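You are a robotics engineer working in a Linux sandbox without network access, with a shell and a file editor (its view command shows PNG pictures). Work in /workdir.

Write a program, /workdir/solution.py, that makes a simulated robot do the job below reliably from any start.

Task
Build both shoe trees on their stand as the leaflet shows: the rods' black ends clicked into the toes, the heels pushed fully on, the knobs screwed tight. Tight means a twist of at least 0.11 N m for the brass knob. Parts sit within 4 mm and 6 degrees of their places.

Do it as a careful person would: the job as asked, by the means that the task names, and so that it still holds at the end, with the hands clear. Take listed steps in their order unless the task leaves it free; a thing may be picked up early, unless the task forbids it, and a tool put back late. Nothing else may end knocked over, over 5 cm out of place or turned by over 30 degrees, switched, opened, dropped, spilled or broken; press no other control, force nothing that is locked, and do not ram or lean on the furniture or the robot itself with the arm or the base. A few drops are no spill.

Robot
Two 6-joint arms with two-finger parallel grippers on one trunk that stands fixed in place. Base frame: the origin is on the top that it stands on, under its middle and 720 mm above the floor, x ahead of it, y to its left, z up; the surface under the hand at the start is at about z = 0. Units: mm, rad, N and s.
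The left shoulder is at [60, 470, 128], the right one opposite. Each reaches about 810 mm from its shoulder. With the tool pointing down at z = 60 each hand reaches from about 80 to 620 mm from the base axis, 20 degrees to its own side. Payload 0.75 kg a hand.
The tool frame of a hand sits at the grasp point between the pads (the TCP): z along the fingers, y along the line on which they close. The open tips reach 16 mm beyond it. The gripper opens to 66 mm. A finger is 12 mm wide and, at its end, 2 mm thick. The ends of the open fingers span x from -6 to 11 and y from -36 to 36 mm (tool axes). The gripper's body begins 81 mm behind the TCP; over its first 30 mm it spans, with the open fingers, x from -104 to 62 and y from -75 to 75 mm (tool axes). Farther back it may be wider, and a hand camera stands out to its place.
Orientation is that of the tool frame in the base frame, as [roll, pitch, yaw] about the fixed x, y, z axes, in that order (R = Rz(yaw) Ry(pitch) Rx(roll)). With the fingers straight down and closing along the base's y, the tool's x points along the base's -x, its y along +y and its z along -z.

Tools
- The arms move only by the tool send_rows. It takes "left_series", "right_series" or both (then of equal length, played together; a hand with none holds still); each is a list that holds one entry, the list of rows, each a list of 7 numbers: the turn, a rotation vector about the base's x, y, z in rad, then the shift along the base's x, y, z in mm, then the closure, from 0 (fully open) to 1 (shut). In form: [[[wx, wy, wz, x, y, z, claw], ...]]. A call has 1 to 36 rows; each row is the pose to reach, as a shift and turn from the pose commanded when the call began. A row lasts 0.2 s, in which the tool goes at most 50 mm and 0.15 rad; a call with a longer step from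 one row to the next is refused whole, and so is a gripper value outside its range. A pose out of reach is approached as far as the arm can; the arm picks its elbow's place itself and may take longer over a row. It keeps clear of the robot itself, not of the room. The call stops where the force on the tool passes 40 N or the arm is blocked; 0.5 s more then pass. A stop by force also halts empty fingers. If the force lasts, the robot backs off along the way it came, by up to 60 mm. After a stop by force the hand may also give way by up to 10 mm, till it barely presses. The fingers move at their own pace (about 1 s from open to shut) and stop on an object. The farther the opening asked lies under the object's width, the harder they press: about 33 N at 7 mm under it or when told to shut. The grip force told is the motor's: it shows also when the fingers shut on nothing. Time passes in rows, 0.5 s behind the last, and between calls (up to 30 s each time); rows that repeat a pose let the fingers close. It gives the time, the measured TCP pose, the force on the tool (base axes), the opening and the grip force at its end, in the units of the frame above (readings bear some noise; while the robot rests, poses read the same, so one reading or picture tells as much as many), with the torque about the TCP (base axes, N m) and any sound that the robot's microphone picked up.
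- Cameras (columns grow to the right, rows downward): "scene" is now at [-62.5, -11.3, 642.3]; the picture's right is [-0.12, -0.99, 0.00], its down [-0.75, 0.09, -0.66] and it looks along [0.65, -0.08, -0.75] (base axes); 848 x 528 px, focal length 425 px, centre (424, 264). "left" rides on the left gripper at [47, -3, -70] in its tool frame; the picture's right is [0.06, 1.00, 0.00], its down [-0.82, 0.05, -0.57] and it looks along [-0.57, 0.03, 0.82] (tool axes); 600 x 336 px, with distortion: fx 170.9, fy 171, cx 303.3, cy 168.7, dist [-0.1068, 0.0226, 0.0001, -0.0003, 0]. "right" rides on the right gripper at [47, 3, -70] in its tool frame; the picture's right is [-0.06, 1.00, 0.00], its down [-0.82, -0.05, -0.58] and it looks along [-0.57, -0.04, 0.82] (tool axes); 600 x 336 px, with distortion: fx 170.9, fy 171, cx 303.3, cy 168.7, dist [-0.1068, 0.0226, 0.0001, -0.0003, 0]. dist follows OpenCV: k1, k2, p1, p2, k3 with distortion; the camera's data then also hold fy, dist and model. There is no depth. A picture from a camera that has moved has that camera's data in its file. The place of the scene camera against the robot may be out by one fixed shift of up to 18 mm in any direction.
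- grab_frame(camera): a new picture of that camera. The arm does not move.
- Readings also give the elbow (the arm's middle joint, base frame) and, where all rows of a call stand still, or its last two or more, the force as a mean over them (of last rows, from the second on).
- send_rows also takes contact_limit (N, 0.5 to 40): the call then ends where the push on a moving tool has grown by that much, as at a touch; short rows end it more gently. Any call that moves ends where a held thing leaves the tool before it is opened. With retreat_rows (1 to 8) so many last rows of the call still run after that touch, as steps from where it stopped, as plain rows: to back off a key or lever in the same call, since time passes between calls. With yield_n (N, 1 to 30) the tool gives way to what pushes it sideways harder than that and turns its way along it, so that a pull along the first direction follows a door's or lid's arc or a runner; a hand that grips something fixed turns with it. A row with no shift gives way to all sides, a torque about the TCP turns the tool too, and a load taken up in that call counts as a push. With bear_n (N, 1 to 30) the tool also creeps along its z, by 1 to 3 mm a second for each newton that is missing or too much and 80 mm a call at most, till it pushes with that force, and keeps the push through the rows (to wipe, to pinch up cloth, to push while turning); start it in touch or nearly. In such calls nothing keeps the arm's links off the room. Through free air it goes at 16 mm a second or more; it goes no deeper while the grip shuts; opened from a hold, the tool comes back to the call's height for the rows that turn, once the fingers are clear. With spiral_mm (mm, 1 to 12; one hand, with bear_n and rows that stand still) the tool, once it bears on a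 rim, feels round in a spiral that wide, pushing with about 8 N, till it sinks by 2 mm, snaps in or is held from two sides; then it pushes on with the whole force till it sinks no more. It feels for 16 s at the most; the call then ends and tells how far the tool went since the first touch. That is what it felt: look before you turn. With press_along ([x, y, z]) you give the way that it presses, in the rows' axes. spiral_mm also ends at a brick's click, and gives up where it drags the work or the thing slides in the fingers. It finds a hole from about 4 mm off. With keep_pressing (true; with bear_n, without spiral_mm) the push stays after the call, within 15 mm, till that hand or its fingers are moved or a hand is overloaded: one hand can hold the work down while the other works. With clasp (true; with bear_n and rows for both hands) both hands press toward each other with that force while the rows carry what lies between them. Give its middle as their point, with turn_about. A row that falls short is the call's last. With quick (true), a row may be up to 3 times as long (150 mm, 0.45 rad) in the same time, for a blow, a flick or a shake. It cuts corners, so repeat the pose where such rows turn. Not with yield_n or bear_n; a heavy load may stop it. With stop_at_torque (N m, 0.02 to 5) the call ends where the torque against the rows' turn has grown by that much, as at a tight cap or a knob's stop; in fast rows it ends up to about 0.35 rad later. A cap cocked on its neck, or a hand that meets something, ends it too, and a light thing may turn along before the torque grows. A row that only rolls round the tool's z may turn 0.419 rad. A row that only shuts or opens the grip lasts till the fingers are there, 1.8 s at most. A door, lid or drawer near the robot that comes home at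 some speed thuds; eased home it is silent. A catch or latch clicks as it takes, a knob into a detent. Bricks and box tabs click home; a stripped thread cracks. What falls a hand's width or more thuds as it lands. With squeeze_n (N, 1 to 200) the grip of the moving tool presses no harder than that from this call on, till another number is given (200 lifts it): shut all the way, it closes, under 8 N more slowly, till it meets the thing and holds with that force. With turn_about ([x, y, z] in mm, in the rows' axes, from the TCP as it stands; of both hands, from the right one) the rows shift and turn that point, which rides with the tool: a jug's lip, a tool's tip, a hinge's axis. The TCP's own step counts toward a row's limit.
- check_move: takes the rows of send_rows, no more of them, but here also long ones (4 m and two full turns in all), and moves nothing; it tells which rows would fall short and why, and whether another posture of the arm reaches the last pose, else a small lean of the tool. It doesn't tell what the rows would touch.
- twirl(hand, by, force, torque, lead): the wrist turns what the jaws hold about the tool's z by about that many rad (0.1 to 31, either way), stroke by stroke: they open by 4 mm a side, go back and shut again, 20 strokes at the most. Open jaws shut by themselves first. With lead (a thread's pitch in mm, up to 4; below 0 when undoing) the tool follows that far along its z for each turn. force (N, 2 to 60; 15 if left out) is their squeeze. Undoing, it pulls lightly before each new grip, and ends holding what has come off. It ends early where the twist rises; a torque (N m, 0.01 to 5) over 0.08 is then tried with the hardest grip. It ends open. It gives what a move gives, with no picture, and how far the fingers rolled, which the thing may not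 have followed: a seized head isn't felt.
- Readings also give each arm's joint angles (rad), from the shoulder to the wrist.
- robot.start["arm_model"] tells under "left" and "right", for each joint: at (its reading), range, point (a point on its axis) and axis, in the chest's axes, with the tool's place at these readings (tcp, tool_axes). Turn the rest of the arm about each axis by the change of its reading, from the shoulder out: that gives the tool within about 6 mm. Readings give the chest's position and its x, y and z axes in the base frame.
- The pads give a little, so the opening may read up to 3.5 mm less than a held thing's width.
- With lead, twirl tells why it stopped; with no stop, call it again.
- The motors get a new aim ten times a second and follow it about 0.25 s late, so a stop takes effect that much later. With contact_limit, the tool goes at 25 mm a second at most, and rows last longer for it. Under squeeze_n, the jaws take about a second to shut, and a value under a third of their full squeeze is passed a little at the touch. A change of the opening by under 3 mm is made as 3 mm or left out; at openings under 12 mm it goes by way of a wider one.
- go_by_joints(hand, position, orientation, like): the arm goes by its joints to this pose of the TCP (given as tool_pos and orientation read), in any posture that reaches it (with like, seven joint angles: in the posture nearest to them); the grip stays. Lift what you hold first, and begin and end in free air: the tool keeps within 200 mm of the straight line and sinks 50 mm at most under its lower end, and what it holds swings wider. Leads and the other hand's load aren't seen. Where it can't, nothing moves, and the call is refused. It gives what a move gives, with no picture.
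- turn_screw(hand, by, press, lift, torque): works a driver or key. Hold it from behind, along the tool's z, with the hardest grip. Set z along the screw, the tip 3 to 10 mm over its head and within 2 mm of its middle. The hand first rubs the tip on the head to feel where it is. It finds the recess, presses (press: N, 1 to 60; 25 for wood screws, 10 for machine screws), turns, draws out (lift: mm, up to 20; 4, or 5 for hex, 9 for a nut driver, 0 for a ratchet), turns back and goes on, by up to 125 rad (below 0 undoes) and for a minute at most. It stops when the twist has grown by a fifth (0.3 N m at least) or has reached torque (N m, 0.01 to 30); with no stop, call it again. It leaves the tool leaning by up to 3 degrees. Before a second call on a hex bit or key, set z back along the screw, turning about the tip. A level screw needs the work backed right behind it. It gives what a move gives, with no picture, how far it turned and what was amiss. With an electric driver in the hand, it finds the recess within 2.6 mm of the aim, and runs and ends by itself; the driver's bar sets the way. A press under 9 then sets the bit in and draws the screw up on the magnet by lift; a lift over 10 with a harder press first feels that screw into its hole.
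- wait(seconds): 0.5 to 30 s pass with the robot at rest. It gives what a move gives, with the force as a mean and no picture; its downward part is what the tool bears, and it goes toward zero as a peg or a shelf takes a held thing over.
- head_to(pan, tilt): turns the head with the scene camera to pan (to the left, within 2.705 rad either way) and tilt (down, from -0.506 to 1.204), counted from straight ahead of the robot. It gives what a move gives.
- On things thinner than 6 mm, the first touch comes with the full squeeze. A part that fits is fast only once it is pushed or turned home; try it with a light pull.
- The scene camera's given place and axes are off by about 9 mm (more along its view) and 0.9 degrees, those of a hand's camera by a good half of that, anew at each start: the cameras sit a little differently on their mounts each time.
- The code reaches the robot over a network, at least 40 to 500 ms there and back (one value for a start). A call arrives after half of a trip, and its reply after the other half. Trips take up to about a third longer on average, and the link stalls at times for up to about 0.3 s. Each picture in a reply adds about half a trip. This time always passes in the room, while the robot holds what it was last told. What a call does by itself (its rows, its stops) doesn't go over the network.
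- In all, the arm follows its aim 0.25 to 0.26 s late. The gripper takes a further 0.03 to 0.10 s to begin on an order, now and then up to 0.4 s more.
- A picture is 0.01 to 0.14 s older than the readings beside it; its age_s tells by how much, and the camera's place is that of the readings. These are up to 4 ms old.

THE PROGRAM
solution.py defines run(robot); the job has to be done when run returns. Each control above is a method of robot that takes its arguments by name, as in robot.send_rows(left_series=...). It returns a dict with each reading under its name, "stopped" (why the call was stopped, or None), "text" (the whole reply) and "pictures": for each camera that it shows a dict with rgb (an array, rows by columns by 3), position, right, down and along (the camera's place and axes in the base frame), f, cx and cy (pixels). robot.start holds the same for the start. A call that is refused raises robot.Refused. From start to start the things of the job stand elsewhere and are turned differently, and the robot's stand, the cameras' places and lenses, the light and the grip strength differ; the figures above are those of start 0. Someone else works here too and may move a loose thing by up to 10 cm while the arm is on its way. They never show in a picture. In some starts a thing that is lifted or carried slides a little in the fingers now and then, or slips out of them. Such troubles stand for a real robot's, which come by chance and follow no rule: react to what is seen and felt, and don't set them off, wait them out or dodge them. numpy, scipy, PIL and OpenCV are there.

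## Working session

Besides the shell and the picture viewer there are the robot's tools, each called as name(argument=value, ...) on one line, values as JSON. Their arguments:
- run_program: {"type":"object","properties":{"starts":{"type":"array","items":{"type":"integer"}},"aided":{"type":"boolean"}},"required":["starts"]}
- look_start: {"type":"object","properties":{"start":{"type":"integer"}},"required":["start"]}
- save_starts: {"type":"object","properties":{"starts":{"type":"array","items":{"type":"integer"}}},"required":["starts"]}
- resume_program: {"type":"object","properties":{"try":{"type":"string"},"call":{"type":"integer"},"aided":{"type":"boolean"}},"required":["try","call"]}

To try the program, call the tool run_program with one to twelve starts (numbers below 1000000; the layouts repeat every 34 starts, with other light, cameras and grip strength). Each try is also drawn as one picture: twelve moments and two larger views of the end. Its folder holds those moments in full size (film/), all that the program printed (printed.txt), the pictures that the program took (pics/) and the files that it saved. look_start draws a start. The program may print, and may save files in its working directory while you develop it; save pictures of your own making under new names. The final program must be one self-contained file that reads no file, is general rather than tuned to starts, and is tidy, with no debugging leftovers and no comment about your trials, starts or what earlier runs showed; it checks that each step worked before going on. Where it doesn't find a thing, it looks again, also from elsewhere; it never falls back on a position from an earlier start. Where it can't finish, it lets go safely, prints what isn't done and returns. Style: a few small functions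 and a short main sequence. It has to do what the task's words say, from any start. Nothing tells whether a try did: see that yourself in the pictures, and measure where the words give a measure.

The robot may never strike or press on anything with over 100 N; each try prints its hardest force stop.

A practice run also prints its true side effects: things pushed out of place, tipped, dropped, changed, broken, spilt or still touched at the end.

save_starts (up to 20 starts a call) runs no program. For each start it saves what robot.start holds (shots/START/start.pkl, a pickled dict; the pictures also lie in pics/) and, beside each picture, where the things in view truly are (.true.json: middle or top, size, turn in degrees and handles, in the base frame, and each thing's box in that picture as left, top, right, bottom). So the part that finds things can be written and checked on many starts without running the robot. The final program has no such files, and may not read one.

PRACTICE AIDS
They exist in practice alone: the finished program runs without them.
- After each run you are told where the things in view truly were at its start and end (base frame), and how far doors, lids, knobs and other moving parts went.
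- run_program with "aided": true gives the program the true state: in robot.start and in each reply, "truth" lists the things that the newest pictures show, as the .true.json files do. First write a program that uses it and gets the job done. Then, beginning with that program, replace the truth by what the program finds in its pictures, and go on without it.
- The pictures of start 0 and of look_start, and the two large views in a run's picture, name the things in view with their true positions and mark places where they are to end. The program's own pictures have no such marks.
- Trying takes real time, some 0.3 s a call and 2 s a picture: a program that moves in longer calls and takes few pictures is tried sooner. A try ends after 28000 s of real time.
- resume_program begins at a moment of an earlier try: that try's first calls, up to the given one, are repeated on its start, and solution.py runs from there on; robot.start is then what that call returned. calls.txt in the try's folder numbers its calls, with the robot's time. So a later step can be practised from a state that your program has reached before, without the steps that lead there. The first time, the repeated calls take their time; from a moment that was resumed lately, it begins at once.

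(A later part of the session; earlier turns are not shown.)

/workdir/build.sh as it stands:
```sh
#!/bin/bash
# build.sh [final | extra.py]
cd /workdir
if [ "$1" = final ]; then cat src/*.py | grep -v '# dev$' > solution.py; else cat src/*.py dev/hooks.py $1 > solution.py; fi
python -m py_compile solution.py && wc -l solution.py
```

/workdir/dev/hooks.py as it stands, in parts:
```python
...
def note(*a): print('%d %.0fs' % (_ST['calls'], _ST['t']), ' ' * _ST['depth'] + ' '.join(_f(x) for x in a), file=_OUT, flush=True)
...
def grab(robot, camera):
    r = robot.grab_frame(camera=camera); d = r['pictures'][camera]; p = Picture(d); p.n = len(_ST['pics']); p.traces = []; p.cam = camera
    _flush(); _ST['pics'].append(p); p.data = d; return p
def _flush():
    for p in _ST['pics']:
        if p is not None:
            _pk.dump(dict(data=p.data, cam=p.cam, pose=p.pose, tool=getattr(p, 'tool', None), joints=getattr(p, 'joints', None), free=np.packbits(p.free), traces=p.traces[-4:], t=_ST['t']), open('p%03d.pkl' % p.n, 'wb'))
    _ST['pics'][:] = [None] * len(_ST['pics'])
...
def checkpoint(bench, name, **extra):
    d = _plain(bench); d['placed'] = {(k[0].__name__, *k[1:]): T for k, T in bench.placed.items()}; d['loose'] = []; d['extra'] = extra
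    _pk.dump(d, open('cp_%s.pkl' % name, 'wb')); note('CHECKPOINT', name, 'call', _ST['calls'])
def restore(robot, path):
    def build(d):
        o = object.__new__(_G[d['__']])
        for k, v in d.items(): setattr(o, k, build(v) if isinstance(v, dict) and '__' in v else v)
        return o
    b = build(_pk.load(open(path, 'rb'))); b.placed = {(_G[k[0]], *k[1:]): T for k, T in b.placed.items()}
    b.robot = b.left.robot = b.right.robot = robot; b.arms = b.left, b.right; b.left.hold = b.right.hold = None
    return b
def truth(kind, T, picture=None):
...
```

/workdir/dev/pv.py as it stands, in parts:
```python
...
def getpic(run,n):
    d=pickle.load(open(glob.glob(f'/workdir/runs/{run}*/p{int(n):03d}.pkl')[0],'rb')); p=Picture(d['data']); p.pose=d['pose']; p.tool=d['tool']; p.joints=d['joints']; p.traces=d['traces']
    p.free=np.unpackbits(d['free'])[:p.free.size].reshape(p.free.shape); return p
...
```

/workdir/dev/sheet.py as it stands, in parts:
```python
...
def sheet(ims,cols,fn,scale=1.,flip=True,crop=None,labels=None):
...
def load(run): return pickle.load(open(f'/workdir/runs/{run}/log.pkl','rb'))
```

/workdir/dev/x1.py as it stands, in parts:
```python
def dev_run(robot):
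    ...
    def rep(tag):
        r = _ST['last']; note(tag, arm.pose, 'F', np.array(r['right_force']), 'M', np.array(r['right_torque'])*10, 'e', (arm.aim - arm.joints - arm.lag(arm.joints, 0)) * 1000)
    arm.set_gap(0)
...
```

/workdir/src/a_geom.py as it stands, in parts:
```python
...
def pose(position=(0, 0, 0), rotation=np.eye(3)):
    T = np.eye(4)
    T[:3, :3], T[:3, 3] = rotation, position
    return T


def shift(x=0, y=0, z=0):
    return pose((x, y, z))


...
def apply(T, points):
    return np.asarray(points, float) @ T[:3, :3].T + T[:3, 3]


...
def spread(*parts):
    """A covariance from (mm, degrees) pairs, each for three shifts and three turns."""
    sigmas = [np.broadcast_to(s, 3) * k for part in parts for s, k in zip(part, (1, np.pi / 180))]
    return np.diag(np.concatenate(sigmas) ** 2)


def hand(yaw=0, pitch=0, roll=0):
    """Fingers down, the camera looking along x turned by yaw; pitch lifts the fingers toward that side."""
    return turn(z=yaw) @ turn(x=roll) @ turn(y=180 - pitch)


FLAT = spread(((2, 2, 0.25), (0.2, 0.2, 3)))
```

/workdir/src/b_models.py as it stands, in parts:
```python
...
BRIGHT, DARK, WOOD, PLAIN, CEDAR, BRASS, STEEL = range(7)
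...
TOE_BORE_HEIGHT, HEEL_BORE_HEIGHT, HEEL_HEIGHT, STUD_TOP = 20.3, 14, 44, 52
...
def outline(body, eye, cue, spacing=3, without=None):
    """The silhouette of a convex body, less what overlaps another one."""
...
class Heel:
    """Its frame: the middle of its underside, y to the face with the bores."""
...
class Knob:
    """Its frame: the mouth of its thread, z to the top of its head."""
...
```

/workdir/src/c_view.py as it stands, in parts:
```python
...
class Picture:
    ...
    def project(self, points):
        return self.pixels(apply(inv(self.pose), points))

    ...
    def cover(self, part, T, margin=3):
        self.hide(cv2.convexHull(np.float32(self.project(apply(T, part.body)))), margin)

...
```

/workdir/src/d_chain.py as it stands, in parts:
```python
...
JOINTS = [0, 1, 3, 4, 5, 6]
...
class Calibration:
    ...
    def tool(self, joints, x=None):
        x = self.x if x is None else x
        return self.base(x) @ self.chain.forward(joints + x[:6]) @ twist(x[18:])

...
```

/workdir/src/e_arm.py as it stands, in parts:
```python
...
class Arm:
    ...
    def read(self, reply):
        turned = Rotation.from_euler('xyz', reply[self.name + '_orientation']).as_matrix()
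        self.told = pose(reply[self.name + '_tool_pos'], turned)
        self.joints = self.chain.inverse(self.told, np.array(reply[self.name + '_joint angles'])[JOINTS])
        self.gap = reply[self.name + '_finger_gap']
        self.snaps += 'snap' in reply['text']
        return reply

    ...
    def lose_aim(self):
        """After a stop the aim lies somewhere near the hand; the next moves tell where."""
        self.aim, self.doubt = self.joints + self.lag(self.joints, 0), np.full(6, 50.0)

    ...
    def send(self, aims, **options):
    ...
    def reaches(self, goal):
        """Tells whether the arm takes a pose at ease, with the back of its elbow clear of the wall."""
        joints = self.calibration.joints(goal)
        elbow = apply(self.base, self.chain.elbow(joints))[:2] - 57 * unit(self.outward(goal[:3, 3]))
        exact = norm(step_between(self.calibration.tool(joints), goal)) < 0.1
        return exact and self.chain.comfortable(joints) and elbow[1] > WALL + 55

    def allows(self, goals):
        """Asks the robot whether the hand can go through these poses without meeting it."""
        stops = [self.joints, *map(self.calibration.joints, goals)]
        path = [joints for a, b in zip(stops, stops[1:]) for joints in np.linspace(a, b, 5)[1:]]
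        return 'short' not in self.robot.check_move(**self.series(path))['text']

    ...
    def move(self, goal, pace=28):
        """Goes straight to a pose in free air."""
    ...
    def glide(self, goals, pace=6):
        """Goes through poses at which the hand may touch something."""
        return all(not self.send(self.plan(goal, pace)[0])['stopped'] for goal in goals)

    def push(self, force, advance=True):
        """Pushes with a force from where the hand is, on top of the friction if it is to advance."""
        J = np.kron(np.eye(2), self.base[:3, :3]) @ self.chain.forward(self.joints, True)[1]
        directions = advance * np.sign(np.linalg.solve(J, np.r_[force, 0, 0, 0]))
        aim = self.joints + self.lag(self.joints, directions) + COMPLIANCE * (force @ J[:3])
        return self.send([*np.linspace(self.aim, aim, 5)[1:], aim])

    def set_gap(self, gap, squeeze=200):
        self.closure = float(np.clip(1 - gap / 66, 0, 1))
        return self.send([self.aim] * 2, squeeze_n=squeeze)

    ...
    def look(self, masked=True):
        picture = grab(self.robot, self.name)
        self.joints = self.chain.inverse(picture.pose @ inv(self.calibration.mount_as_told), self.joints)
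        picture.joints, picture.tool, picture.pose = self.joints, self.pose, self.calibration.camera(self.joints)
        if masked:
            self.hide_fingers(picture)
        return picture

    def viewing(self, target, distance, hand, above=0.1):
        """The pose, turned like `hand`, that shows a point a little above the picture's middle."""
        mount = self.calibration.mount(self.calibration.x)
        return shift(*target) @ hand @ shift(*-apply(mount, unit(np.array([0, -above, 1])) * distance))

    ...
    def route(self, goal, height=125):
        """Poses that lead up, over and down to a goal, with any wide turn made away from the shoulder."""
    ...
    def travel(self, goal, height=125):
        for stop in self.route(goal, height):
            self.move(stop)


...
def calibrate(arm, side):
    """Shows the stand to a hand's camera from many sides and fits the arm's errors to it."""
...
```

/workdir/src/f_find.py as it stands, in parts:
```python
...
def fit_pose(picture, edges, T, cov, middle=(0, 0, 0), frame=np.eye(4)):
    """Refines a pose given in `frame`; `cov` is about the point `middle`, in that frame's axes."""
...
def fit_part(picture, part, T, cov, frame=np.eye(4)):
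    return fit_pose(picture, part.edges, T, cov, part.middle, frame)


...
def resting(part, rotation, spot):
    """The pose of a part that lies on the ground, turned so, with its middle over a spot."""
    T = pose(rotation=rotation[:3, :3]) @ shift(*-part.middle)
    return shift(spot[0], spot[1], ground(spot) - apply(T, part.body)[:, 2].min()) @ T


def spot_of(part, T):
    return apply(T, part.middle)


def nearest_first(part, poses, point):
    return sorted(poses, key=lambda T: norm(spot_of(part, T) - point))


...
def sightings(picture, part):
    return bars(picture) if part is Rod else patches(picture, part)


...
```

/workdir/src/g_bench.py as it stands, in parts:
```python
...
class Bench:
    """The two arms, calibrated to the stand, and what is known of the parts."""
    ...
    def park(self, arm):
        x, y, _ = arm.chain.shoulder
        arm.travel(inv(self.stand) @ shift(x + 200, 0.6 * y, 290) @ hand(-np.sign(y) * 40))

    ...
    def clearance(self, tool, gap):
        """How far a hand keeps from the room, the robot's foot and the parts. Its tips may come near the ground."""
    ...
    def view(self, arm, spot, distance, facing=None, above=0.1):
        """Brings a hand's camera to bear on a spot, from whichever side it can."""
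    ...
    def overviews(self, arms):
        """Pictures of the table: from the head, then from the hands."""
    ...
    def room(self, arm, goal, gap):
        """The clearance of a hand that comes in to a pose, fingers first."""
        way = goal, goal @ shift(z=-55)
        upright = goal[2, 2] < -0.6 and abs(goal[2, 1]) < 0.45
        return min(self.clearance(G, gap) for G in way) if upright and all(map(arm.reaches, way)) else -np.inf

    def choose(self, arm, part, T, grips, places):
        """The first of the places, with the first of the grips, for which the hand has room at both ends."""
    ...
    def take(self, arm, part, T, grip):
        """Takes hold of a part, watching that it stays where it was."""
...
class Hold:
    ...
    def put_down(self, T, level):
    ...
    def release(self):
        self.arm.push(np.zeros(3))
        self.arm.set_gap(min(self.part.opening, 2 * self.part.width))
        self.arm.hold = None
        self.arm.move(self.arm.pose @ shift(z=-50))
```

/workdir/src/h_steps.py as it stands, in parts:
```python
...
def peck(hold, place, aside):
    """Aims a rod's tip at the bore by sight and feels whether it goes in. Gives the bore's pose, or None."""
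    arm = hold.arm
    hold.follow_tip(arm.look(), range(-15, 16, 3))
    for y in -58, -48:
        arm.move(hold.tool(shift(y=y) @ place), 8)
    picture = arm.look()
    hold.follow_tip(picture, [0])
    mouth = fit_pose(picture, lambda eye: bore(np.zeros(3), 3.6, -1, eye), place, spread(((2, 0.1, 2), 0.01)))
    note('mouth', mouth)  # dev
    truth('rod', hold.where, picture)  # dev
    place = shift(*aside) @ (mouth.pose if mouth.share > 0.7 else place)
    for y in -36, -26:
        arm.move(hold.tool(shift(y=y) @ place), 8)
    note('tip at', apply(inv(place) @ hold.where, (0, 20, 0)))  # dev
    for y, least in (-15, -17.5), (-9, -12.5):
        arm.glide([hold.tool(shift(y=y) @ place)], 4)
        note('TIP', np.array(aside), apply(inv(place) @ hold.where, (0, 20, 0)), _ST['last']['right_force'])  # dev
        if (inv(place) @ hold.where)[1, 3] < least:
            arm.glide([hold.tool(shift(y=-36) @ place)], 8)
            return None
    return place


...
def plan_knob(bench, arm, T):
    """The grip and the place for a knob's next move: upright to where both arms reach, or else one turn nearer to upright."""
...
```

View /workdir/v/a.png

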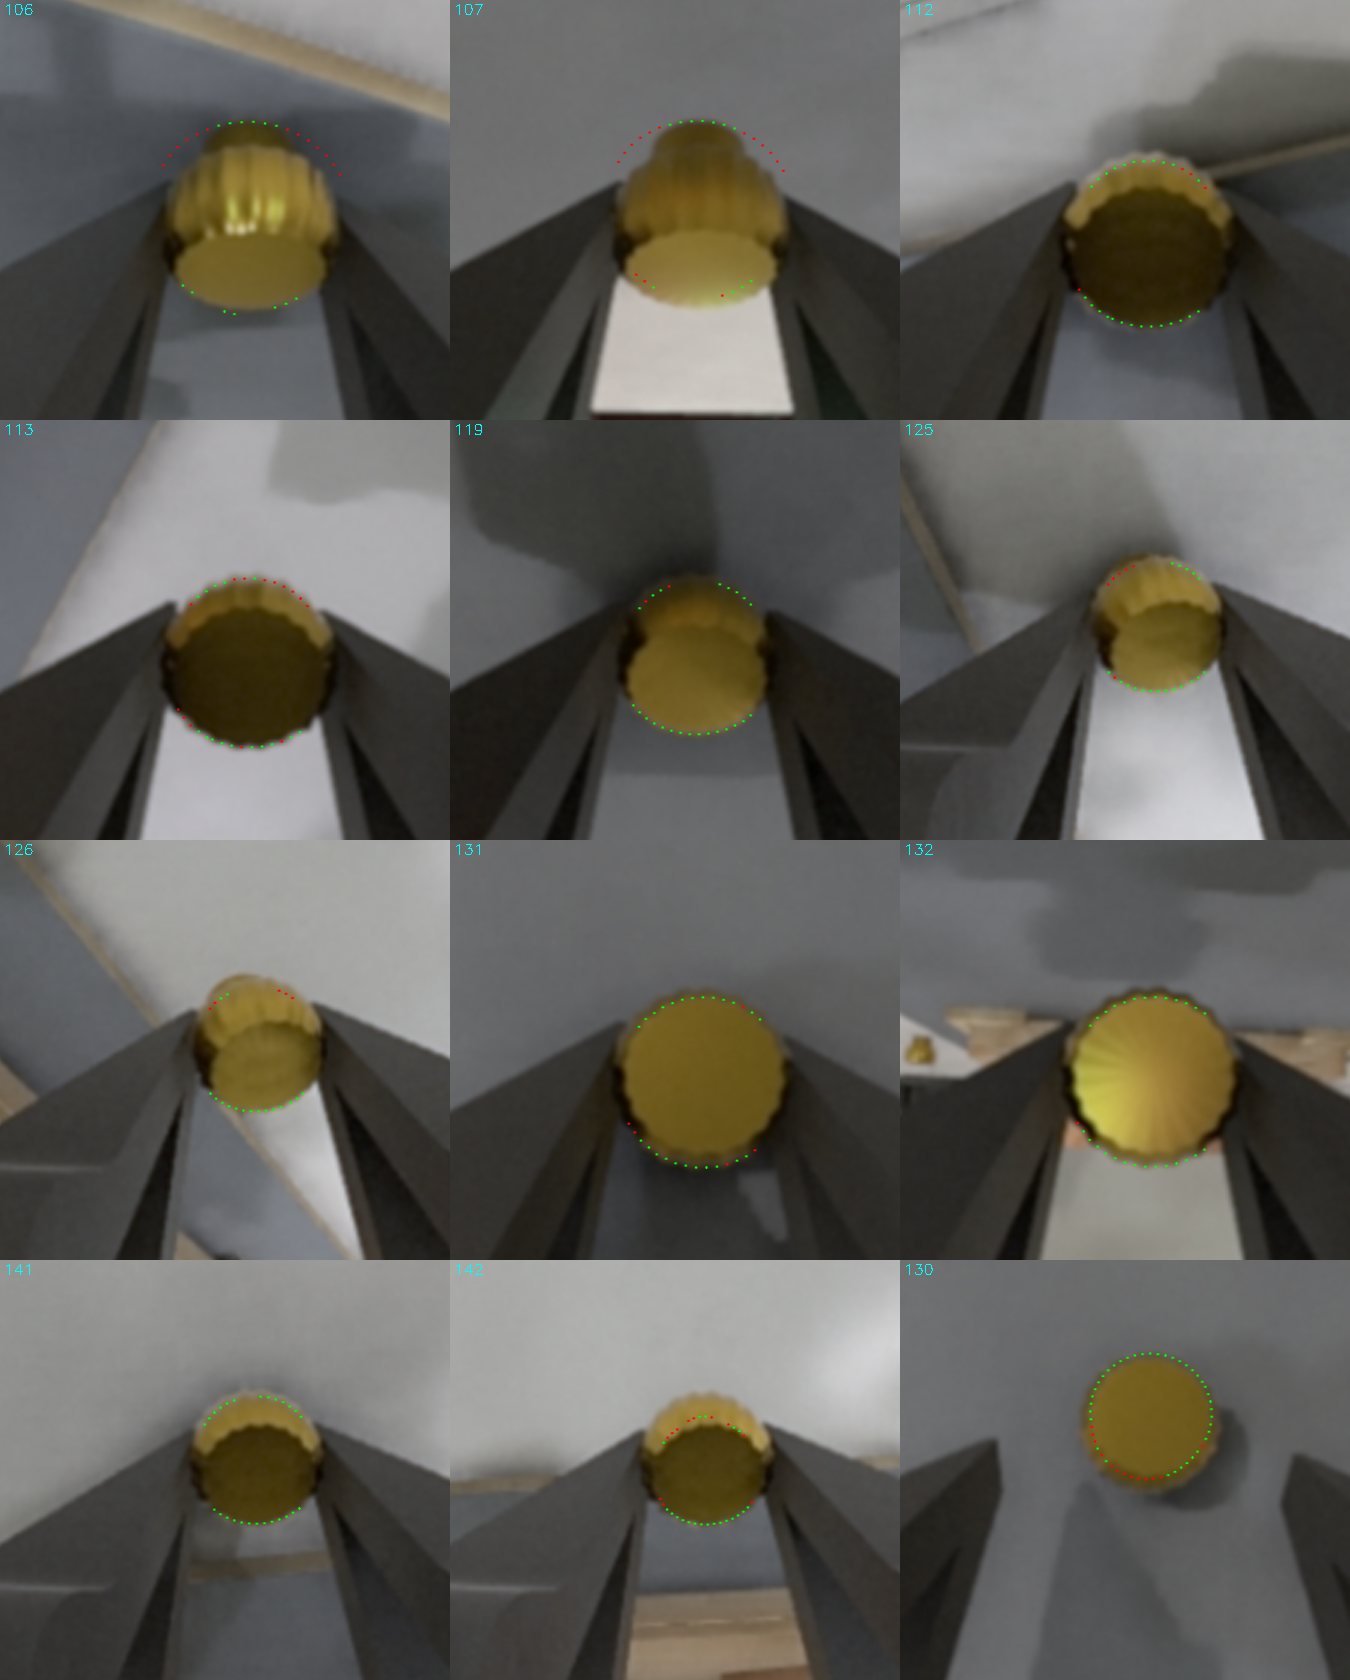

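```bash
cd /workdir; python - <<'E'
s=open('dev/hooks.py').read()
s=s.replace("_flush(); _ST['pics'].append(p); p.data = d; return p","_flush(); _ST['pics'].append(p); p.data = d; p.truth = r.get('truth'); return p")
s=s.replace("traces=p.traces[-4:], t=_ST['t'])","traces=p.traces[-4:], t=_ST['t'], truth=p.truth)")
s+='''
def resume(robot, pattern):
    import glob
    for path in sorted(glob.glob('/workdir/runs/' + pattern), reverse=True):
        bench = restore(robot, path)
        if norm(bench.left.told[:3, 3] - robot.start['left_tool_pos']) < 1.5 and norm(bench.right.told[:3, 3] - robot.start['right_tool_pos']) < 1.5:
            note('RESUMED', path); return bench
'''
open('dev/hooks.py','w').write(s)
E
cat > dev/x4.py <<'E'
def knob_views(bench, arm, spot, asides=(0, 50, 100, -50, -100), kinds=((25, 150), (5, 150))):
    outward = np.degrees(np.arctan2(*arm.outward(spot)[::-1]))
    for aside in asides:
        for pitch, distance in kinds:
            goal = arm.viewing(spot, distance, hand(outward + aside, pitch), 0.1)
            if norm(arm.outward(goal[:3, 3])) > 170 and arm.reaches(goal) and bench.clearance(goal, arm.gap) > 8 and arm.allows(arm.route(goal)):
                arm.travel(goal); p = arm.look(); note('VIEW', p, aside, pitch, spot); truth('knob', shift(*spot - Knob.middle), p)

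def upright(bench, arm, spot):
    bench.view(arm, spot, 170)
    p = arm.look()
    rough = nearest_first(Knob, sightings(p, Knob), spot)[0]
    T = fit_part(p, Knob, resting(Knob, np.eye(4), spot_of(Knob, rough)), FLAT).pose
    truth('knob', T, p)
    return shift(*T[:3, 3])

def roll(arm, angle):
    sign = np.sign(arm.chain.axes[5] @ arm.chain.tool[:3, 2])
    return arm.send(list(np.linspace(arm.aim, arm.aim + sign * angle * np.eye(6)[5], int(abs(angle) / 0.14) + 2)[1:]))

def dev_run(robot):
    if robot.start['time'] < 50:
        bench = Bench(robot)
        bench.park(bench.right); calibrate(bench.left, 1); bench.park(bench.left)
        picture = next(bench.overviews([bench.left]))
        for rough in sightings(picture, Knob):
            knob_views(bench, bench.left, spot_of(Knob, rough))
        return
    bench = resume(robot, '015_start*/cp_heels.pkl')
    left, arm = bench.arms
    left.set_gap(66)
    picture = next(bench.overviews([left]))
    spot = spot_of(Knob, sightings(picture, Knob)[0])
    knob_views(bench, left, spot, (0, 60), ((25, 150),))
    T = upright(bench, left, spot)
    grip, place = plan_knob(bench, left, T)
    hold = bench.take(left, Knob, T, grip); hold.seen = None
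    hold.put_down(place, 95)
    bench.park(left)
    spot = spot_of(Knob, place)
    knob_views(bench, arm, spot, (0, 60, -60), ((25, 150),))
    T = upright(bench, arm, spot)
    note([round(bench.room(arm, T @ G, Knob.opening)) for G in Knob.screwing_grips][:6], [np.round(bench.room(arm, T @ G, Knob.opening)) for G in Knob.screwing_grips][6:]) if 0 else None
    note(str([np.round(bench.room(arm, T @ G, Knob.opening)) for G in Knob.screwing_grips]), arm.chain.axes[5] @ arm.chain.tool[:3, 2], str(arm.chain.limits))
    hold = bench.take(arm, Knob, T, bench.choose(arm, Knob, T, Knob.screwing_grips, [T])[0])
    truth('knob', hold.where, arm.look())
    heel = bench.placed[Heel, 50]
    def above(height, yaw=130):
        return shift(*apply(heel, (0, 0, STUD_TOP + height))) @ hand(yaw) @ shift(*-hold.pose[:3, 3])
    arm.travel(above(40, 130), 130)
    for yaw in 180, 90, 130:
        if not arm.reaches(above(28, yaw)): continue
        arm.move(above(28, yaw), 8)
        picture = arm.look()
        knob = fit_part(picture, Knob, hold.pose, spread(((2, 0.5, 0.5), (0.5, 1, 0.5))), picture.tool)
        truth('knob', hold.where, picture)
        picture.cover(Knob, hold.where)
        seen = fit_part(picture, Heel, heel, spread(((2, 2, 0.2), (0.2, 0.2, 2)))).pose
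        truth('heel', seen, picture)
        stud = fit_pose(picture, lambda eye: outline(Heel.stud, eye, BRASS, 0.7), seen, spread(((1.5, 1.5, 0.1), 0.01)))
        note('stud', stud, arm.joints)
    heel = stud.pose if stud.share > 0.5 else seen
    for height in 16, 6:
        arm.move(above(height), 8)
    note('KNOB', inv(heel) @ hold.where)
    truth('knob', hold.where, arm.look())
    checkpoint(bench, 'above', heel=heel, held=hold.pose)
    def tell(what):
        note('KNOB', what, inv(heel) @ hold.where, _ST['last']['right_force'], _ST['last']['right_torque'], arm.gap, arm.joints * 57.3)
        truth('knob', hold.where, arm.look())
    arm.glide([above(-4)], 4); tell('glide')
    arm.push(np.array([0, 0, -4])); tell('push')
    roll(arm, -1.5); tell('back')
    roll(arm, 3); tell('roll')
    checkpoint(bench, 'stud', heel=heel, held=hold.pose)
    for k in range(4):
        reply = arm.read(bench.robot.twirl(hand='right', by=6.3 * (k + 1), force=15, torque=0.2, lead=0.8))
        tell('twirl')
        if k == 0: note(reply['text'])
    arm.send([arm.aim]); tell('same aim')
    arm.lose_aim()
    hold.release()
    knob_views(bench, arm, apply(heel, (0, 0, 57)), (0,), ((25, 150),))
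E
./build.sh dev/x4.py; sed -n '474,477p' runs/015_start0/calls.txt; sed -n '445,448p' runs/015_start6/calls.txt
```

```text
1658 solution.py
474 1114.0 s send_rows
475 1118.7 s send_rows
476 1119.0 s grab_frame
477 1120.5 s check_move
445 899.7 s send_rows
446 903.7 s send_rows
447 903.9 s grab_frame
448 905.0 s check_move
```

run_program(starts=[11,28,16,27], aided=true)

```text
start 11: the program ran to its end; ended at 220 s after 98 calls; force stops 0; side effects: none; picture: runs/016_start11/film.png
truly, at the start (base frame, mm): cedar toe piece middle [288.0, 232.0, 35.0], turned -5.0 degrees; cedar heel piece middle [401.0, -408.0, 35.0], turned -177.0 degrees; cedar toe piece middle [402.0, 232.0, 35.0], turned 5.0 degrees; cedar heel piece middle [208.0, -490.0, 26.0], turned -2.0 degrees; steel rod middle [271.0, -267.0, 23.0], turned 0.0 degrees; steel rod middle [321.0, -267.0, 23.0], turned 0.0 degrees; brass knob middle [240.0, 348.0, 20.0], turned -19.0 degrees; steel rod middle [371.0, -267.0, 23.0], turned 0.0 degrees; steel rod middle [421.0, -267.0, 23.0], turned 0.0 degrees; brass knob middle [505.0, 176.0, 11.0], turned 94.0 degrees; shoe tree stand middle [345.0, -25.0, 29.0], turned -90.0 degrees; grey work board middle [345.0, -25.0, 12.0], turned -90.0 degrees; yellow football shirt middle [627.0, -15.0, 35.0], its own corners (two of the hem, then the upper outer ends) [[546.0, -11.0, 2.0], [622.0, 8.0, 1.0], [643.0, -113.0, 1.0], [566.0, 58.0, 3.0]], the middle of its top edge [719.0, -68.0, 2.0], 17% lying open; leaflet middle [619.0, 360.0, 133.0], turned -90.0 degrees; leaflet middle [619.0, -410.0, 133.0], turned -90.0 degrees
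truly, at the end (base frame, mm): cedar toe piece middle [288.0, 232.0, 35.0], turned -5.0 degrees; cedar heel piece middle [401.0, -408.0, 35.0], turned -177.0 degrees; cedar toe piece middle [402.0, 232.0, 35.0], turned 5.0 degrees; cedar heel piece middle [208.0, -490.0, 26.0], turned -2.0 degrees; steel rod middle [271.0, -267.0, 23.0], turned 0.0 degrees; steel rod middle [321.0, -267.0, 23.0], turned 0.0 degrees; brass knob middle [229.0, 292.0, 20.0], turned -18.0 degrees; steel rod middle [371.0, -267.0, 23.0], turned 0.0 degrees; steel rod middle [421.0, -267.0, 23.0], turned 0.0 degrees; brass knob middle [505.0, 176.0, 11.0], turned 94.0 degrees; leaflet middle [619.0, 360.0, 133.0], turned -90.0 degrees; shoe tree stand middle [345.0, -25.0, 29.0], turned -90.0 degrees; grey work board middle [345.0, -25.0, 12.0], turned -90.0 degrees; leaflet middle [619.0, -410.0, 133.0], turned -90.0 degrees

start 28: the program ran to its end; ended at 240 s after 108 calls; force stops 0; side effects: none; picture: runs/016_start28/film.png
truly, at the start (base frame, mm): cedar toe piece middle [288.0, 282.0, 35.0], turned -5.0 degrees; cedar heel piece middle [290.0, -368.0, 35.0], turned 164.0 degrees; cedar toe piece middle [402.0, 282.0, 35.0], turned 5.0 degrees; cedar heel piece middle [176.0, -227.0, 31.0], turned 92.0 degrees; steel rod middle [271.0, -217.0, 23.0], turned 0.0 degrees; steel rod middle [321.0, -217.0, 23.0], turned 0.0 degrees; brass knob middle [241.0, 481.0, 11.0], turned 13.0 degrees; steel rod middle [371.0, -217.0, 23.0], turned 0.0 degrees; steel rod middle [421.0, -217.0, 23.0], turned 0.0 degrees; brass knob middle [211.0, 327.0, 20.0], turned 65.0 degrees; shoe tree stand middle [345.0, 25.0, 29.0], turned -90.0 degrees; grey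 work board middle [345.0, 25.0, 12.0], turned -90.0 degrees; yellow football shirt middle [627.0, 35.0, 35.0], its own corners (two of the hem, then the upper outer ends) [[546.0, 39.0, 2.0], [622.0, 58.0, 1.0], [643.0, -63.0, 1.0], [566.0, 108.0, 3.0]], the middle of its top edge [719.0, -18.0, 2.0], 17% lying open; leaflet middle [619.0, -360.0, 133.0], turned -90.0 degrees; leaflet middle [616.0, 380.0, 133.0], turned -90.0 degrees
truly, at the end (base frame, mm): cedar toe piece middle [288.0, 282.0, 35.0], turned -5.0 degrees; cedar heel piece middle [290.0, -368.0, 35.0], turned 164.0 degrees; cedar toe piece middle [402.0, 282.0, 35.0], turned 5.0 degrees; cedar heel piece middle [176.0, -227.0, 31.0], turned 92.0 degrees; steel rod middle [271.0, -217.0, 23.0], turned 0.0 degrees; steel rod middle [321.0, -217.0, 23.0], turned 0.0 degrees; brass knob middle [241.0, 481.0, 11.0], turned 13.0 degrees; steel rod middle [371.0, -217.0, 23.0], turned 0.0 degrees; steel rod middle [421.0, -217.0, 23.0], turned 0.0 degrees; brass knob middle [211.0, 327.0, 20.0], turned 65.0 degrees; shoe tree stand middle [345.0, 25.0, 29.0], turned -90.0 degrees; grey work board middle [345.0, 25.0, 12.0], turned -90.0 degrees; leaflet middle [616.0, 380.0, 133.0], turned -90.0 degrees; leaflet middle [619.0, -360.0, 133.0], turned -90.0 degrees

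start 16: the program ran to its end; ended at 199 s after 85 calls; force stops 0; side effects: none; picture: runs/016_start16/film.png
truly, at the start (base frame, mm): cedar toe piece middle [288.0, 232.0, 35.0], turned -5.0 degrees; cedar heel piece middle [181.0, -321.0, 31.0], turned 141.0 degrees; cedar toe piece middle [402.0, 232.0, 35.0], turned 5.0 degrees; cedar heel piece middle [374.0, -465.0, 31.0], turned -14.0 degrees; steel rod middle [271.0, -267.0, 23.0], turned 0.0 degrees; steel rod middle [321.0, -267.0, 23.0], turned 0.0 degrees; brass knob middle [317.0, 409.0, 11.0], turned -39.0 degrees; steel rod middle [371.0, -267.0, 23.0], turned 0.0 degrees; steel rod middle [421.0, -267.0, 23.0], turned 0.0 degrees; brass knob middle [264.0, 453.0, 11.0], turned 19.0 degrees; shoe tree stand middle [345.0, -25.0, 29.0], turned -90.0 degrees; grey work board middle [345.0, -25.0, 12.0], turned -90.0 degrees; yellow football shirt middle [627.0, -15.0, 35.0], its own corners (two of the hem, then the upper outer ends) [[546.0, -11.0, 2.0], [622.0, 8.0, 1.0], [643.0, -113.0, 1.0], [566.0, 58.0, 3.0]], the middle of its top edge [719.0, -68.0, 2.0], 17% lying open; leaflet middle [615.0, 323.0, 133.0], turned -91.0 degrees
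truly, at the end (base frame, mm): cedar toe piece middle [288.0, 232.0, 35.0], turned -5.0 degrees; cedar heel piece middle [181.0, -321.0, 31.0], turned 141.0 degrees; cedar toe piece middle [402.0, 232.0, 35.0], turned 5.0 degrees; cedar heel piece middle [374.0, -465.0, 31.0], turned -14.0 degrees; steel rod middle [271.0, -267.0, 23.0], turned 0.0 degrees; steel rod middle [321.0, -267.0, 23.0], turned 0.0 degrees; brass knob middle [317.0, 409.0, 11.0], turned -39.0 degrees; steel rod middle [371.0, -267.0, 23.0], turned 0.0 degrees; steel rod middle [421.0, -267.0, 23.0], turned 0.0 degrees; brass knob middle [264.0, 453.0, 11.0], turned 19.0 degrees; leaflet middle [615.0, 323.0, 133.0], turned -91.0 degrees; shoe tree stand middle [345.0, -25.0, 29.0], turned -90.0 degrees; grey work board middle [345.0, -25.0, 12.0], turned -90.0 degrees; leaflet middle [619.0, -410.0, 133.0], turned -90.0 degrees

start 27: the program ran to its end; ended at 160 s after 58 calls; force stops 0; side effects: none; picture: runs/016_start27/film.png
truly, at the start (base frame, mm): cedar toe piece middle [288.0, 232.0, 35.0], turned -5.0 degrees; cedar heel piece middle [275.0, -430.0, 35.0], turned -84.0 degrees; cedar toe piece middle [402.0, 232.0, 35.0], turned 5.0 degrees; cedar heel piece middle [173.0, -311.0, 30.0], turned -126.0 degrees; steel rod middle [271.0, -267.0, 23.0], turned 0.0 degrees; steel rod middle [321.0, -267.0, 23.0], turned 0.0 degrees; brass knob middle [484.0, 357.0, 20.0], turned -138.0 degrees; steel rod middle [371.0, -267.0, 23.0], turned 0.0 degrees; steel rod middle [421.0, -267.0, 23.0], turned 0.0 degrees; brass knob middle [502.0, 90.0, 11.0], turned 161.0 degrees; shoe tree stand middle [345.0, -25.0, 29.0], turned -90.0 degrees;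 grey work board middle [345.0, -25.0, 12.0], turned -90.0 degrees; yellow football shirt middle [627.0, -15.0, 35.0], its own corners (two of the hem, then the upper outer ends) [[546.0, -11.0, 2.0], [622.0, 8.0, 1.0], [643.0, -113.0, 1.0], [566.0, 58.0, 3.0]], the middle of its top edge [719.0, -68.0, 2.0], 17% lying open; leaflet middle [619.0, 360.0, 133.0], turned -90.0 degrees; leaflet middle [619.0, -410.0, 133.0], turned -90.0 degrees
truly, at the end (base frame, mm): cedar toe piece middle [288.0, 232.0, 35.0], turned -5.0 degrees; cedar heel piece middle [275.0, -430.0, 35.0], turned -84.0 degrees; cedar toe piece middle [402.0, 232.0, 35.0], turned 5.0 degrees; cedar heel piece middle [173.0, -311.0, 30.0], turned -126.0 degrees; steel rod middle [271.0, -267.0, 23.0], turned 0.0 degrees; steel rod middle [321.0, -267.0, 23.0], turned 0.0 degrees; brass knob middle [396.0, 312.0, 20.0], turned -137.0 degrees; steel rod middle [371.0, -267.0, 23.0], turned 0.0 degrees; steel rod middle [421.0, -267.0, 23.0], turned 0.0 degrees; brass knob middle [502.0, 90.0, 11.0], turned 161.0 degrees; leaflet middle [619.0, 360.0, 133.0], turned -90.0 degrees; shoe tree stand middle [345.0, -25.0, 29.0], turned -90.0 degrees; grey work board middle [345.0, -25.0, 12.0], turned -90.0 degrees; leaflet middle [619.0, -410.0, 133.0], turned -90.0 degrees; yellow football shirt middle [627.0, -15.0, 35.0], its own corners (two of the hem, then the upper outer ends) [[546.0, -11.0, 2.0], [622.0, 8.0, 1.0], [643.0, -113.0, 1.0], [566.0, 58.0, 3.0]], the middle of its top edge [719.0, -68.0, 2.0], 17% lying open
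```

resume_program(try="015_start6", call=446, aided=true)

```text
start 6: the program ran to its end; ended at 904 s after 0 calls; force stops 0; side effects: none; picture: runs/017_start6/film.png
truly, at the start (base frame, mm): cedar toe piece middle [288.0, 182.0, 35.0], turned -5.0 degrees; cedar heel piece middle [205.0, -418.0, 35.0], turned -18.0 degrees; cedar toe piece middle [402.0, 182.0, 35.0], turned 5.0 degrees; cedar heel piece middle [349.0, -424.0, 35.0], turned 137.0 degrees; steel rod middle [271.0, -317.0, 23.0], turned 0.0 degrees; steel rod middle [321.0, -317.0, 23.0], turned 0.0 degrees; brass knob middle [409.0, 337.0, 20.0], turned -131.0 degrees; steel rod middle [371.0, -317.0, 23.0], turned 0.0 degrees; steel rod middle [421.0, -317.0, 23.0], turned 0.0 degrees; brass knob middle [189.0, 213.0, 11.0], turned 138.0 degrees; leaflet middle [619.0, -460.0, 133.0], turned -90.0 degrees; shoe tree stand middle [345.0, -75.0, 29.0], turned -90.0 degrees; grey work board middle [345.0, -75.0, 12.0], turned -90.0 degrees; leaflet middle [619.0, 283.0, 133.0], turned -91.0 degrees; yellow football shirt middle [627.0, -65.0, 35.0], its own corners (two of the hem, then the upper outer ends) [[546.0, -60.0, 2.0], [622.0, -42.0, 1.0], [643.0, -163.0, 1.0], [566.0, 8.0, 3.0]], the middle of its top edge [719.0, -118.0, 2.0], 17% lying open
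truly, at the end (base frame, mm): cedar toe piece middle [290.0, -3.0, 52.0], turned 2.0 degrees; cedar heel piece middle [295.0, -158.0, 58.0], turned -88.0 degrees; cedar toe piece middle [390.0, -3.0, 52.0], turned 1.0 degrees; cedar heel piece middle [394.0, -158.0, 58.0], turned -88.0 degrees; steel rod middle [308.0, -97.0, 46.0], turned 2.0 degrees; steel rod middle [278.0, -98.0, 46.0], turned 2.0 degrees; brass knob middle [406.0, 336.0, 20.0], turned -131.0 degrees; steel rod middle [407.0, -97.0, 46.0], turned 1.0 degrees; steel rod middle [377.0, -98.0, 46.0], turned 1.0 degrees; brass knob middle [189.0, 213.0, 11.0], turned 138.0 degrees; shoe tree stand middle [341.0, -76.0, 29.0], turned -90.0 degrees; grey work board middle [342.0, -75.0, 12.0], turned -90.0 degrees; leaflet middle [619.0, 283.0, 133.0], turned -91.0 degrees
Traceback (most recent call last):
  File "solution.py", line 1566, in run
    try: (_G.get('dev_run') or _run)(_Proxy(robot))
         ~~~~~~~~~~~~~~~~~~~~~~~~~~~^^^^^^^^^^^^^^^
  File "solution.py", line 1605, in dev_run
    left, arm = bench.arms
                ^^^^^^^^^^
AttributeError: 'NoneType' object has no attribute 'arms'
```

```bash
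cd /workdir; python - <<'E'
s=open('dev/hooks.py').read()
i=s.index('def resume(robot')
s=s[:i]+'''def resume(robot, pattern):
    import glob
    def off(path):
        b = restore(robot, path)
        return sum(norm(a.told[:3, 3] - robot.start[a.name + '_tool_pos']) + 100 * norm(a.chain.zero - np.array(robot.start['arm_model'][a.name]['at'])[JOINTS]) * 0 for a in b.arms)
    path = min(sorted(glob.glob('/workdir/runs/' + pattern), reverse=True), key=off)
    note('RESUMED', path, off(path)); return restore(robot, path)
'''
open('dev/hooks.py','w').write(s)
E
cd dev; python - <<'E'
import pickle,glob
for f in glob.glob('/workdir/runs/015*/cp_heels.pkl'):
    d=pickle.load(open(f,'rb')); print(f,d['left']['told'][:3,3],d['right']['told'][:3,3])
E
cd ..; ./build.sh dev/x4.py; cat runs/017_start6/log.txt | head -3; grep VIEW runs/016_start*/log.txt | sed -E 's/runs.016_start//; s/log.txt:[0-9]+ [0-9]+s//' | awk '{printf "%s ", $0; if (NR%2==0) print ""}'
```

```text
/workdir/runs/015_start0/cp_heels.pkl [264.9 284.7 292. ] [ 256.8 -278.1  290.4]
/workdir/runs/015_start6/cp_heels.pkl [255.5 273.4 292.6] [ 247.9 -281.6  288.7]
/workdir/runs/015_start25/cp_heels.pkl [261.7 261.7 291.7] [ 263.6 -300.9  288.4]
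1659 solution.py
0 0s Traceback (most recent call last):
  File "solution.py", line 1566, in run
    try: (_G.get('dev_run') or _run)(_Proxy(robot))
11/ VIEW pic14 0 25 [162.7 202.2  13. ] 11/ VIEW pic15 50 25 [162.7 202.2  13. ] 
11/ VIEW pic16 0 5 [-104.1  374.1   22. ] 11/ VIEW pic17 50 25 [-104.1  374.1   22. ] 
11/ VIEW pic18 50 5 [-104.1  374.1   22. ] 11/ VIEW pic19 100 25 [-104.1  374.1   22. ] 
11/ VIEW pic20 100 5 [-104.1  374.1   22. ] 11/ VIEW pic21 -50 25 [-104.1  374.1   22. ] 
11/ VIEW pic22 -50 5 [-104.1  374.1   22. ] 11/ VIEW pic23 -100 25 [-104.1  374.1   22. ] 
11/ VIEW pic24 -100 5 [-104.1  374.1   22. ] 16/ VIEW pic14 0 25 [-28.1 435.4  13. ] 
16/ VIEW pic15 0 5 [-28.1 435.4  13. ] 16/ VIEW pic16 50 25 [-28.1 435.4  13. ] 
16/ VIEW pic17 50 5 [-28.1 435.4  13. ] 16/ VIEW pic18 100 25 [-28.1 435.4  13. ] 
16/ VIEW pic19 100 5 [-28.1 435.4  13. ] 16/ VIEW pic20 -50 25 [-28.1 435.4  13. ] 
16/ VIEW pic21 -50 5 [-28.1 435.4  13. ] 16/ VIEW pic22 -100 25 [-28.1 435.4  13. ] 
16/ VIEW pic23 -100 5 [-28.1 435.4  13. ] 27/ VIEW pic14 0 25 [159.3 115.8  13. ] 
27/ VIEW pic15 50 25 [159.3 115.8  13. ] 27/ VIEW pic16 0 25 [140.9 383.6  22. ] 
27/ VIEW pic17 50 25 [140.9 383.6  22. ] 27/ VIEW pic18 100 5 [140.9 383.6  22. ] 
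27/ VIEW pic19 -50 25 [140.9 383.6  22. ] 28/ VIEW pic14 100 25 [-105.3  453.7   13. ] 
28/ VIEW pic15 100 5 [-105.3  453.7   13. ] 28/ VIEW pic16 0 5 [-133.8  303.    22. ] 
28/ VIEW pic17 50 25 [-133.8  303.    22. ] 28/ VIEW pic18 50 5 [-133.8  303.    22. ] 
28/ VIEW pic19 100 25 [-133.8  303.    22. ] 28/ VIEW pic20 100 5 [-133.8  303.    22. ] 
28/ VIEW pic21 -50 25 [-133.8  303.    22. ] 28/ VIEW pic22 -50 5 [-133.8  303.    22. ] 
28/ VIEW pic23 -100 25 [-133.8  303.    22. ] 28/ VIEW pic24 -100 5 [-133.8  303.    22. ] 
```

resume_program(try="015_start6", call=446, aided=true)

```text
start 6: the program ran to its end; ended at 1304 s after 100 calls; force stops 0; side effects: none; picture: runs/018_start6/film.png
truly, at the start (base frame, mm): cedar toe piece middle [288.0, 182.0, 35.0], turned -5.0 degrees; cedar heel piece middle [205.0, -418.0, 35.0], turned -18.0 degrees; cedar toe piece middle [402.0, 182.0, 35.0], turned 5.0 degrees; cedar heel piece middle [349.0, -424.0, 35.0], turned 137.0 degrees; steel rod middle [271.0, -317.0, 23.0], turned 0.0 degrees; steel rod middle [321.0, -317.0, 23.0], turned 0.0 degrees; brass knob middle [409.0, 337.0, 20.0], turned -131.0 degrees; steel rod middle [371.0, -317.0, 23.0], turned 0.0 degrees; steel rod middle [421.0, -317.0, 23.0], turned 0.0 degrees; brass knob middle [189.0, 213.0, 11.0], turned 138.0 degrees; leaflet middle [619.0, -460.0, 133.0], turned -90.0 degrees; shoe tree stand middle [345.0, -75.0, 29.0], turned -90.0 degrees; grey work board middle [345.0, -75.0, 12.0], turned -90.0 degrees; leaflet middle [619.0, 283.0, 133.0], turned -91.0 degrees; yellow football shirt middle [627.0, -65.0, 35.0], its own corners (two of the hem, then the upper outer ends) [[546.0, -60.0, 2.0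], [622.0, -42.0, 1.0], [643.0, -163.0, 1.0], [566.0, 8.0, 3.0]], the middle of its top edge [719.0, -118.0, 2.0], 17% lying open
truly, at the end (base frame, mm): cedar toe piece middle [291.0, -3.0, 52.0], turned 2.0 degrees; cedar heel piece middle [295.0, -158.0, 58.0], turned -88.0 degrees; cedar toe piece middle [391.0, -3.0, 52.0], turned 2.0 degrees; cedar heel piece middle [398.0, -172.0, 58.0], turned -82.0 degrees; steel rod middle [308.0, -97.0, 46.0], turned 2.0 degrees; steel rod middle [278.0, -98.0, 46.0], turned 2.0 degrees; brass knob middle [398.0, -172.0, 92.0], turned 87.0 degrees; steel rod middle [408.0, -97.0, 46.0], turned 2.0 degrees; steel rod middle [378.0, -98.0, 46.0], turned 2.0 degrees; brass knob middle [189.0, 213.0, 11.0], turned 138.0 degrees; shoe tree stand middle [342.0, -75.0, 29.0], turned -90.0 degrees; grey work board middle [342.0, -75.0, 12.0], turned -90.0 degrees; yellow football shirt middle [627.0, -65.0, 35.0], its own corners (two of the hem, then the upper outer ends) [[546.0, -60.0, 2.0], [622.0, -42.0, 1.0], [643.0, -163.0, 1.0], [566.0, 8.0, 3.0]], the middle of its top edge [719.0, -118.0, 2.0], 17% lying open; leaflet middle [619.0, -460.0, 133.0], turned -90.0 degrees; leaflet middle [619.0, 283.0, 133.0], turned -91.0 degrees
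```

```bash
cd /workdir; cat > dev/kv.py <<'E'
import sys,re; from pv import *
def note(*a): pass
def views(run):
    out=[]
    for l in open(f'/workdir/runs/{run}/log.txt'):
        m=re.search(r'VIEW pic(\d+) (\S+) (\S+) \[(.*)\]',l)
        if m: out.append((int(m[1]),int(m[2]),int(m[3]),np.array(m[4].split(),float)))
    return out
if __name__=='__main__':
    ims=[];lab=[]
    for run in sys.argv[1:]:
        for n,a,pi,spot in views(run):
            p=getpic(run,n); c=np.int32(p.project(spot)); rgb=255*(np.clip(p.rgb,0,255)/255)**.8
            ims.append(cv2.resize(np.uint8(rgb[c[1]-25:c[1]+25,c[0]-25:c[0]+25]),(200,200),interpolation=cv2.INTER_CUBIC)); lab.append(f'{run[-2:]} {n} {a} {pi}')
    sheet(ims,8,'/workdir/v/a.png',flip=False,labels=lab)
E
cd dev; python kv.py 016_start11 016_start16 016_start27 016_start28
```

```text
(no output)
```

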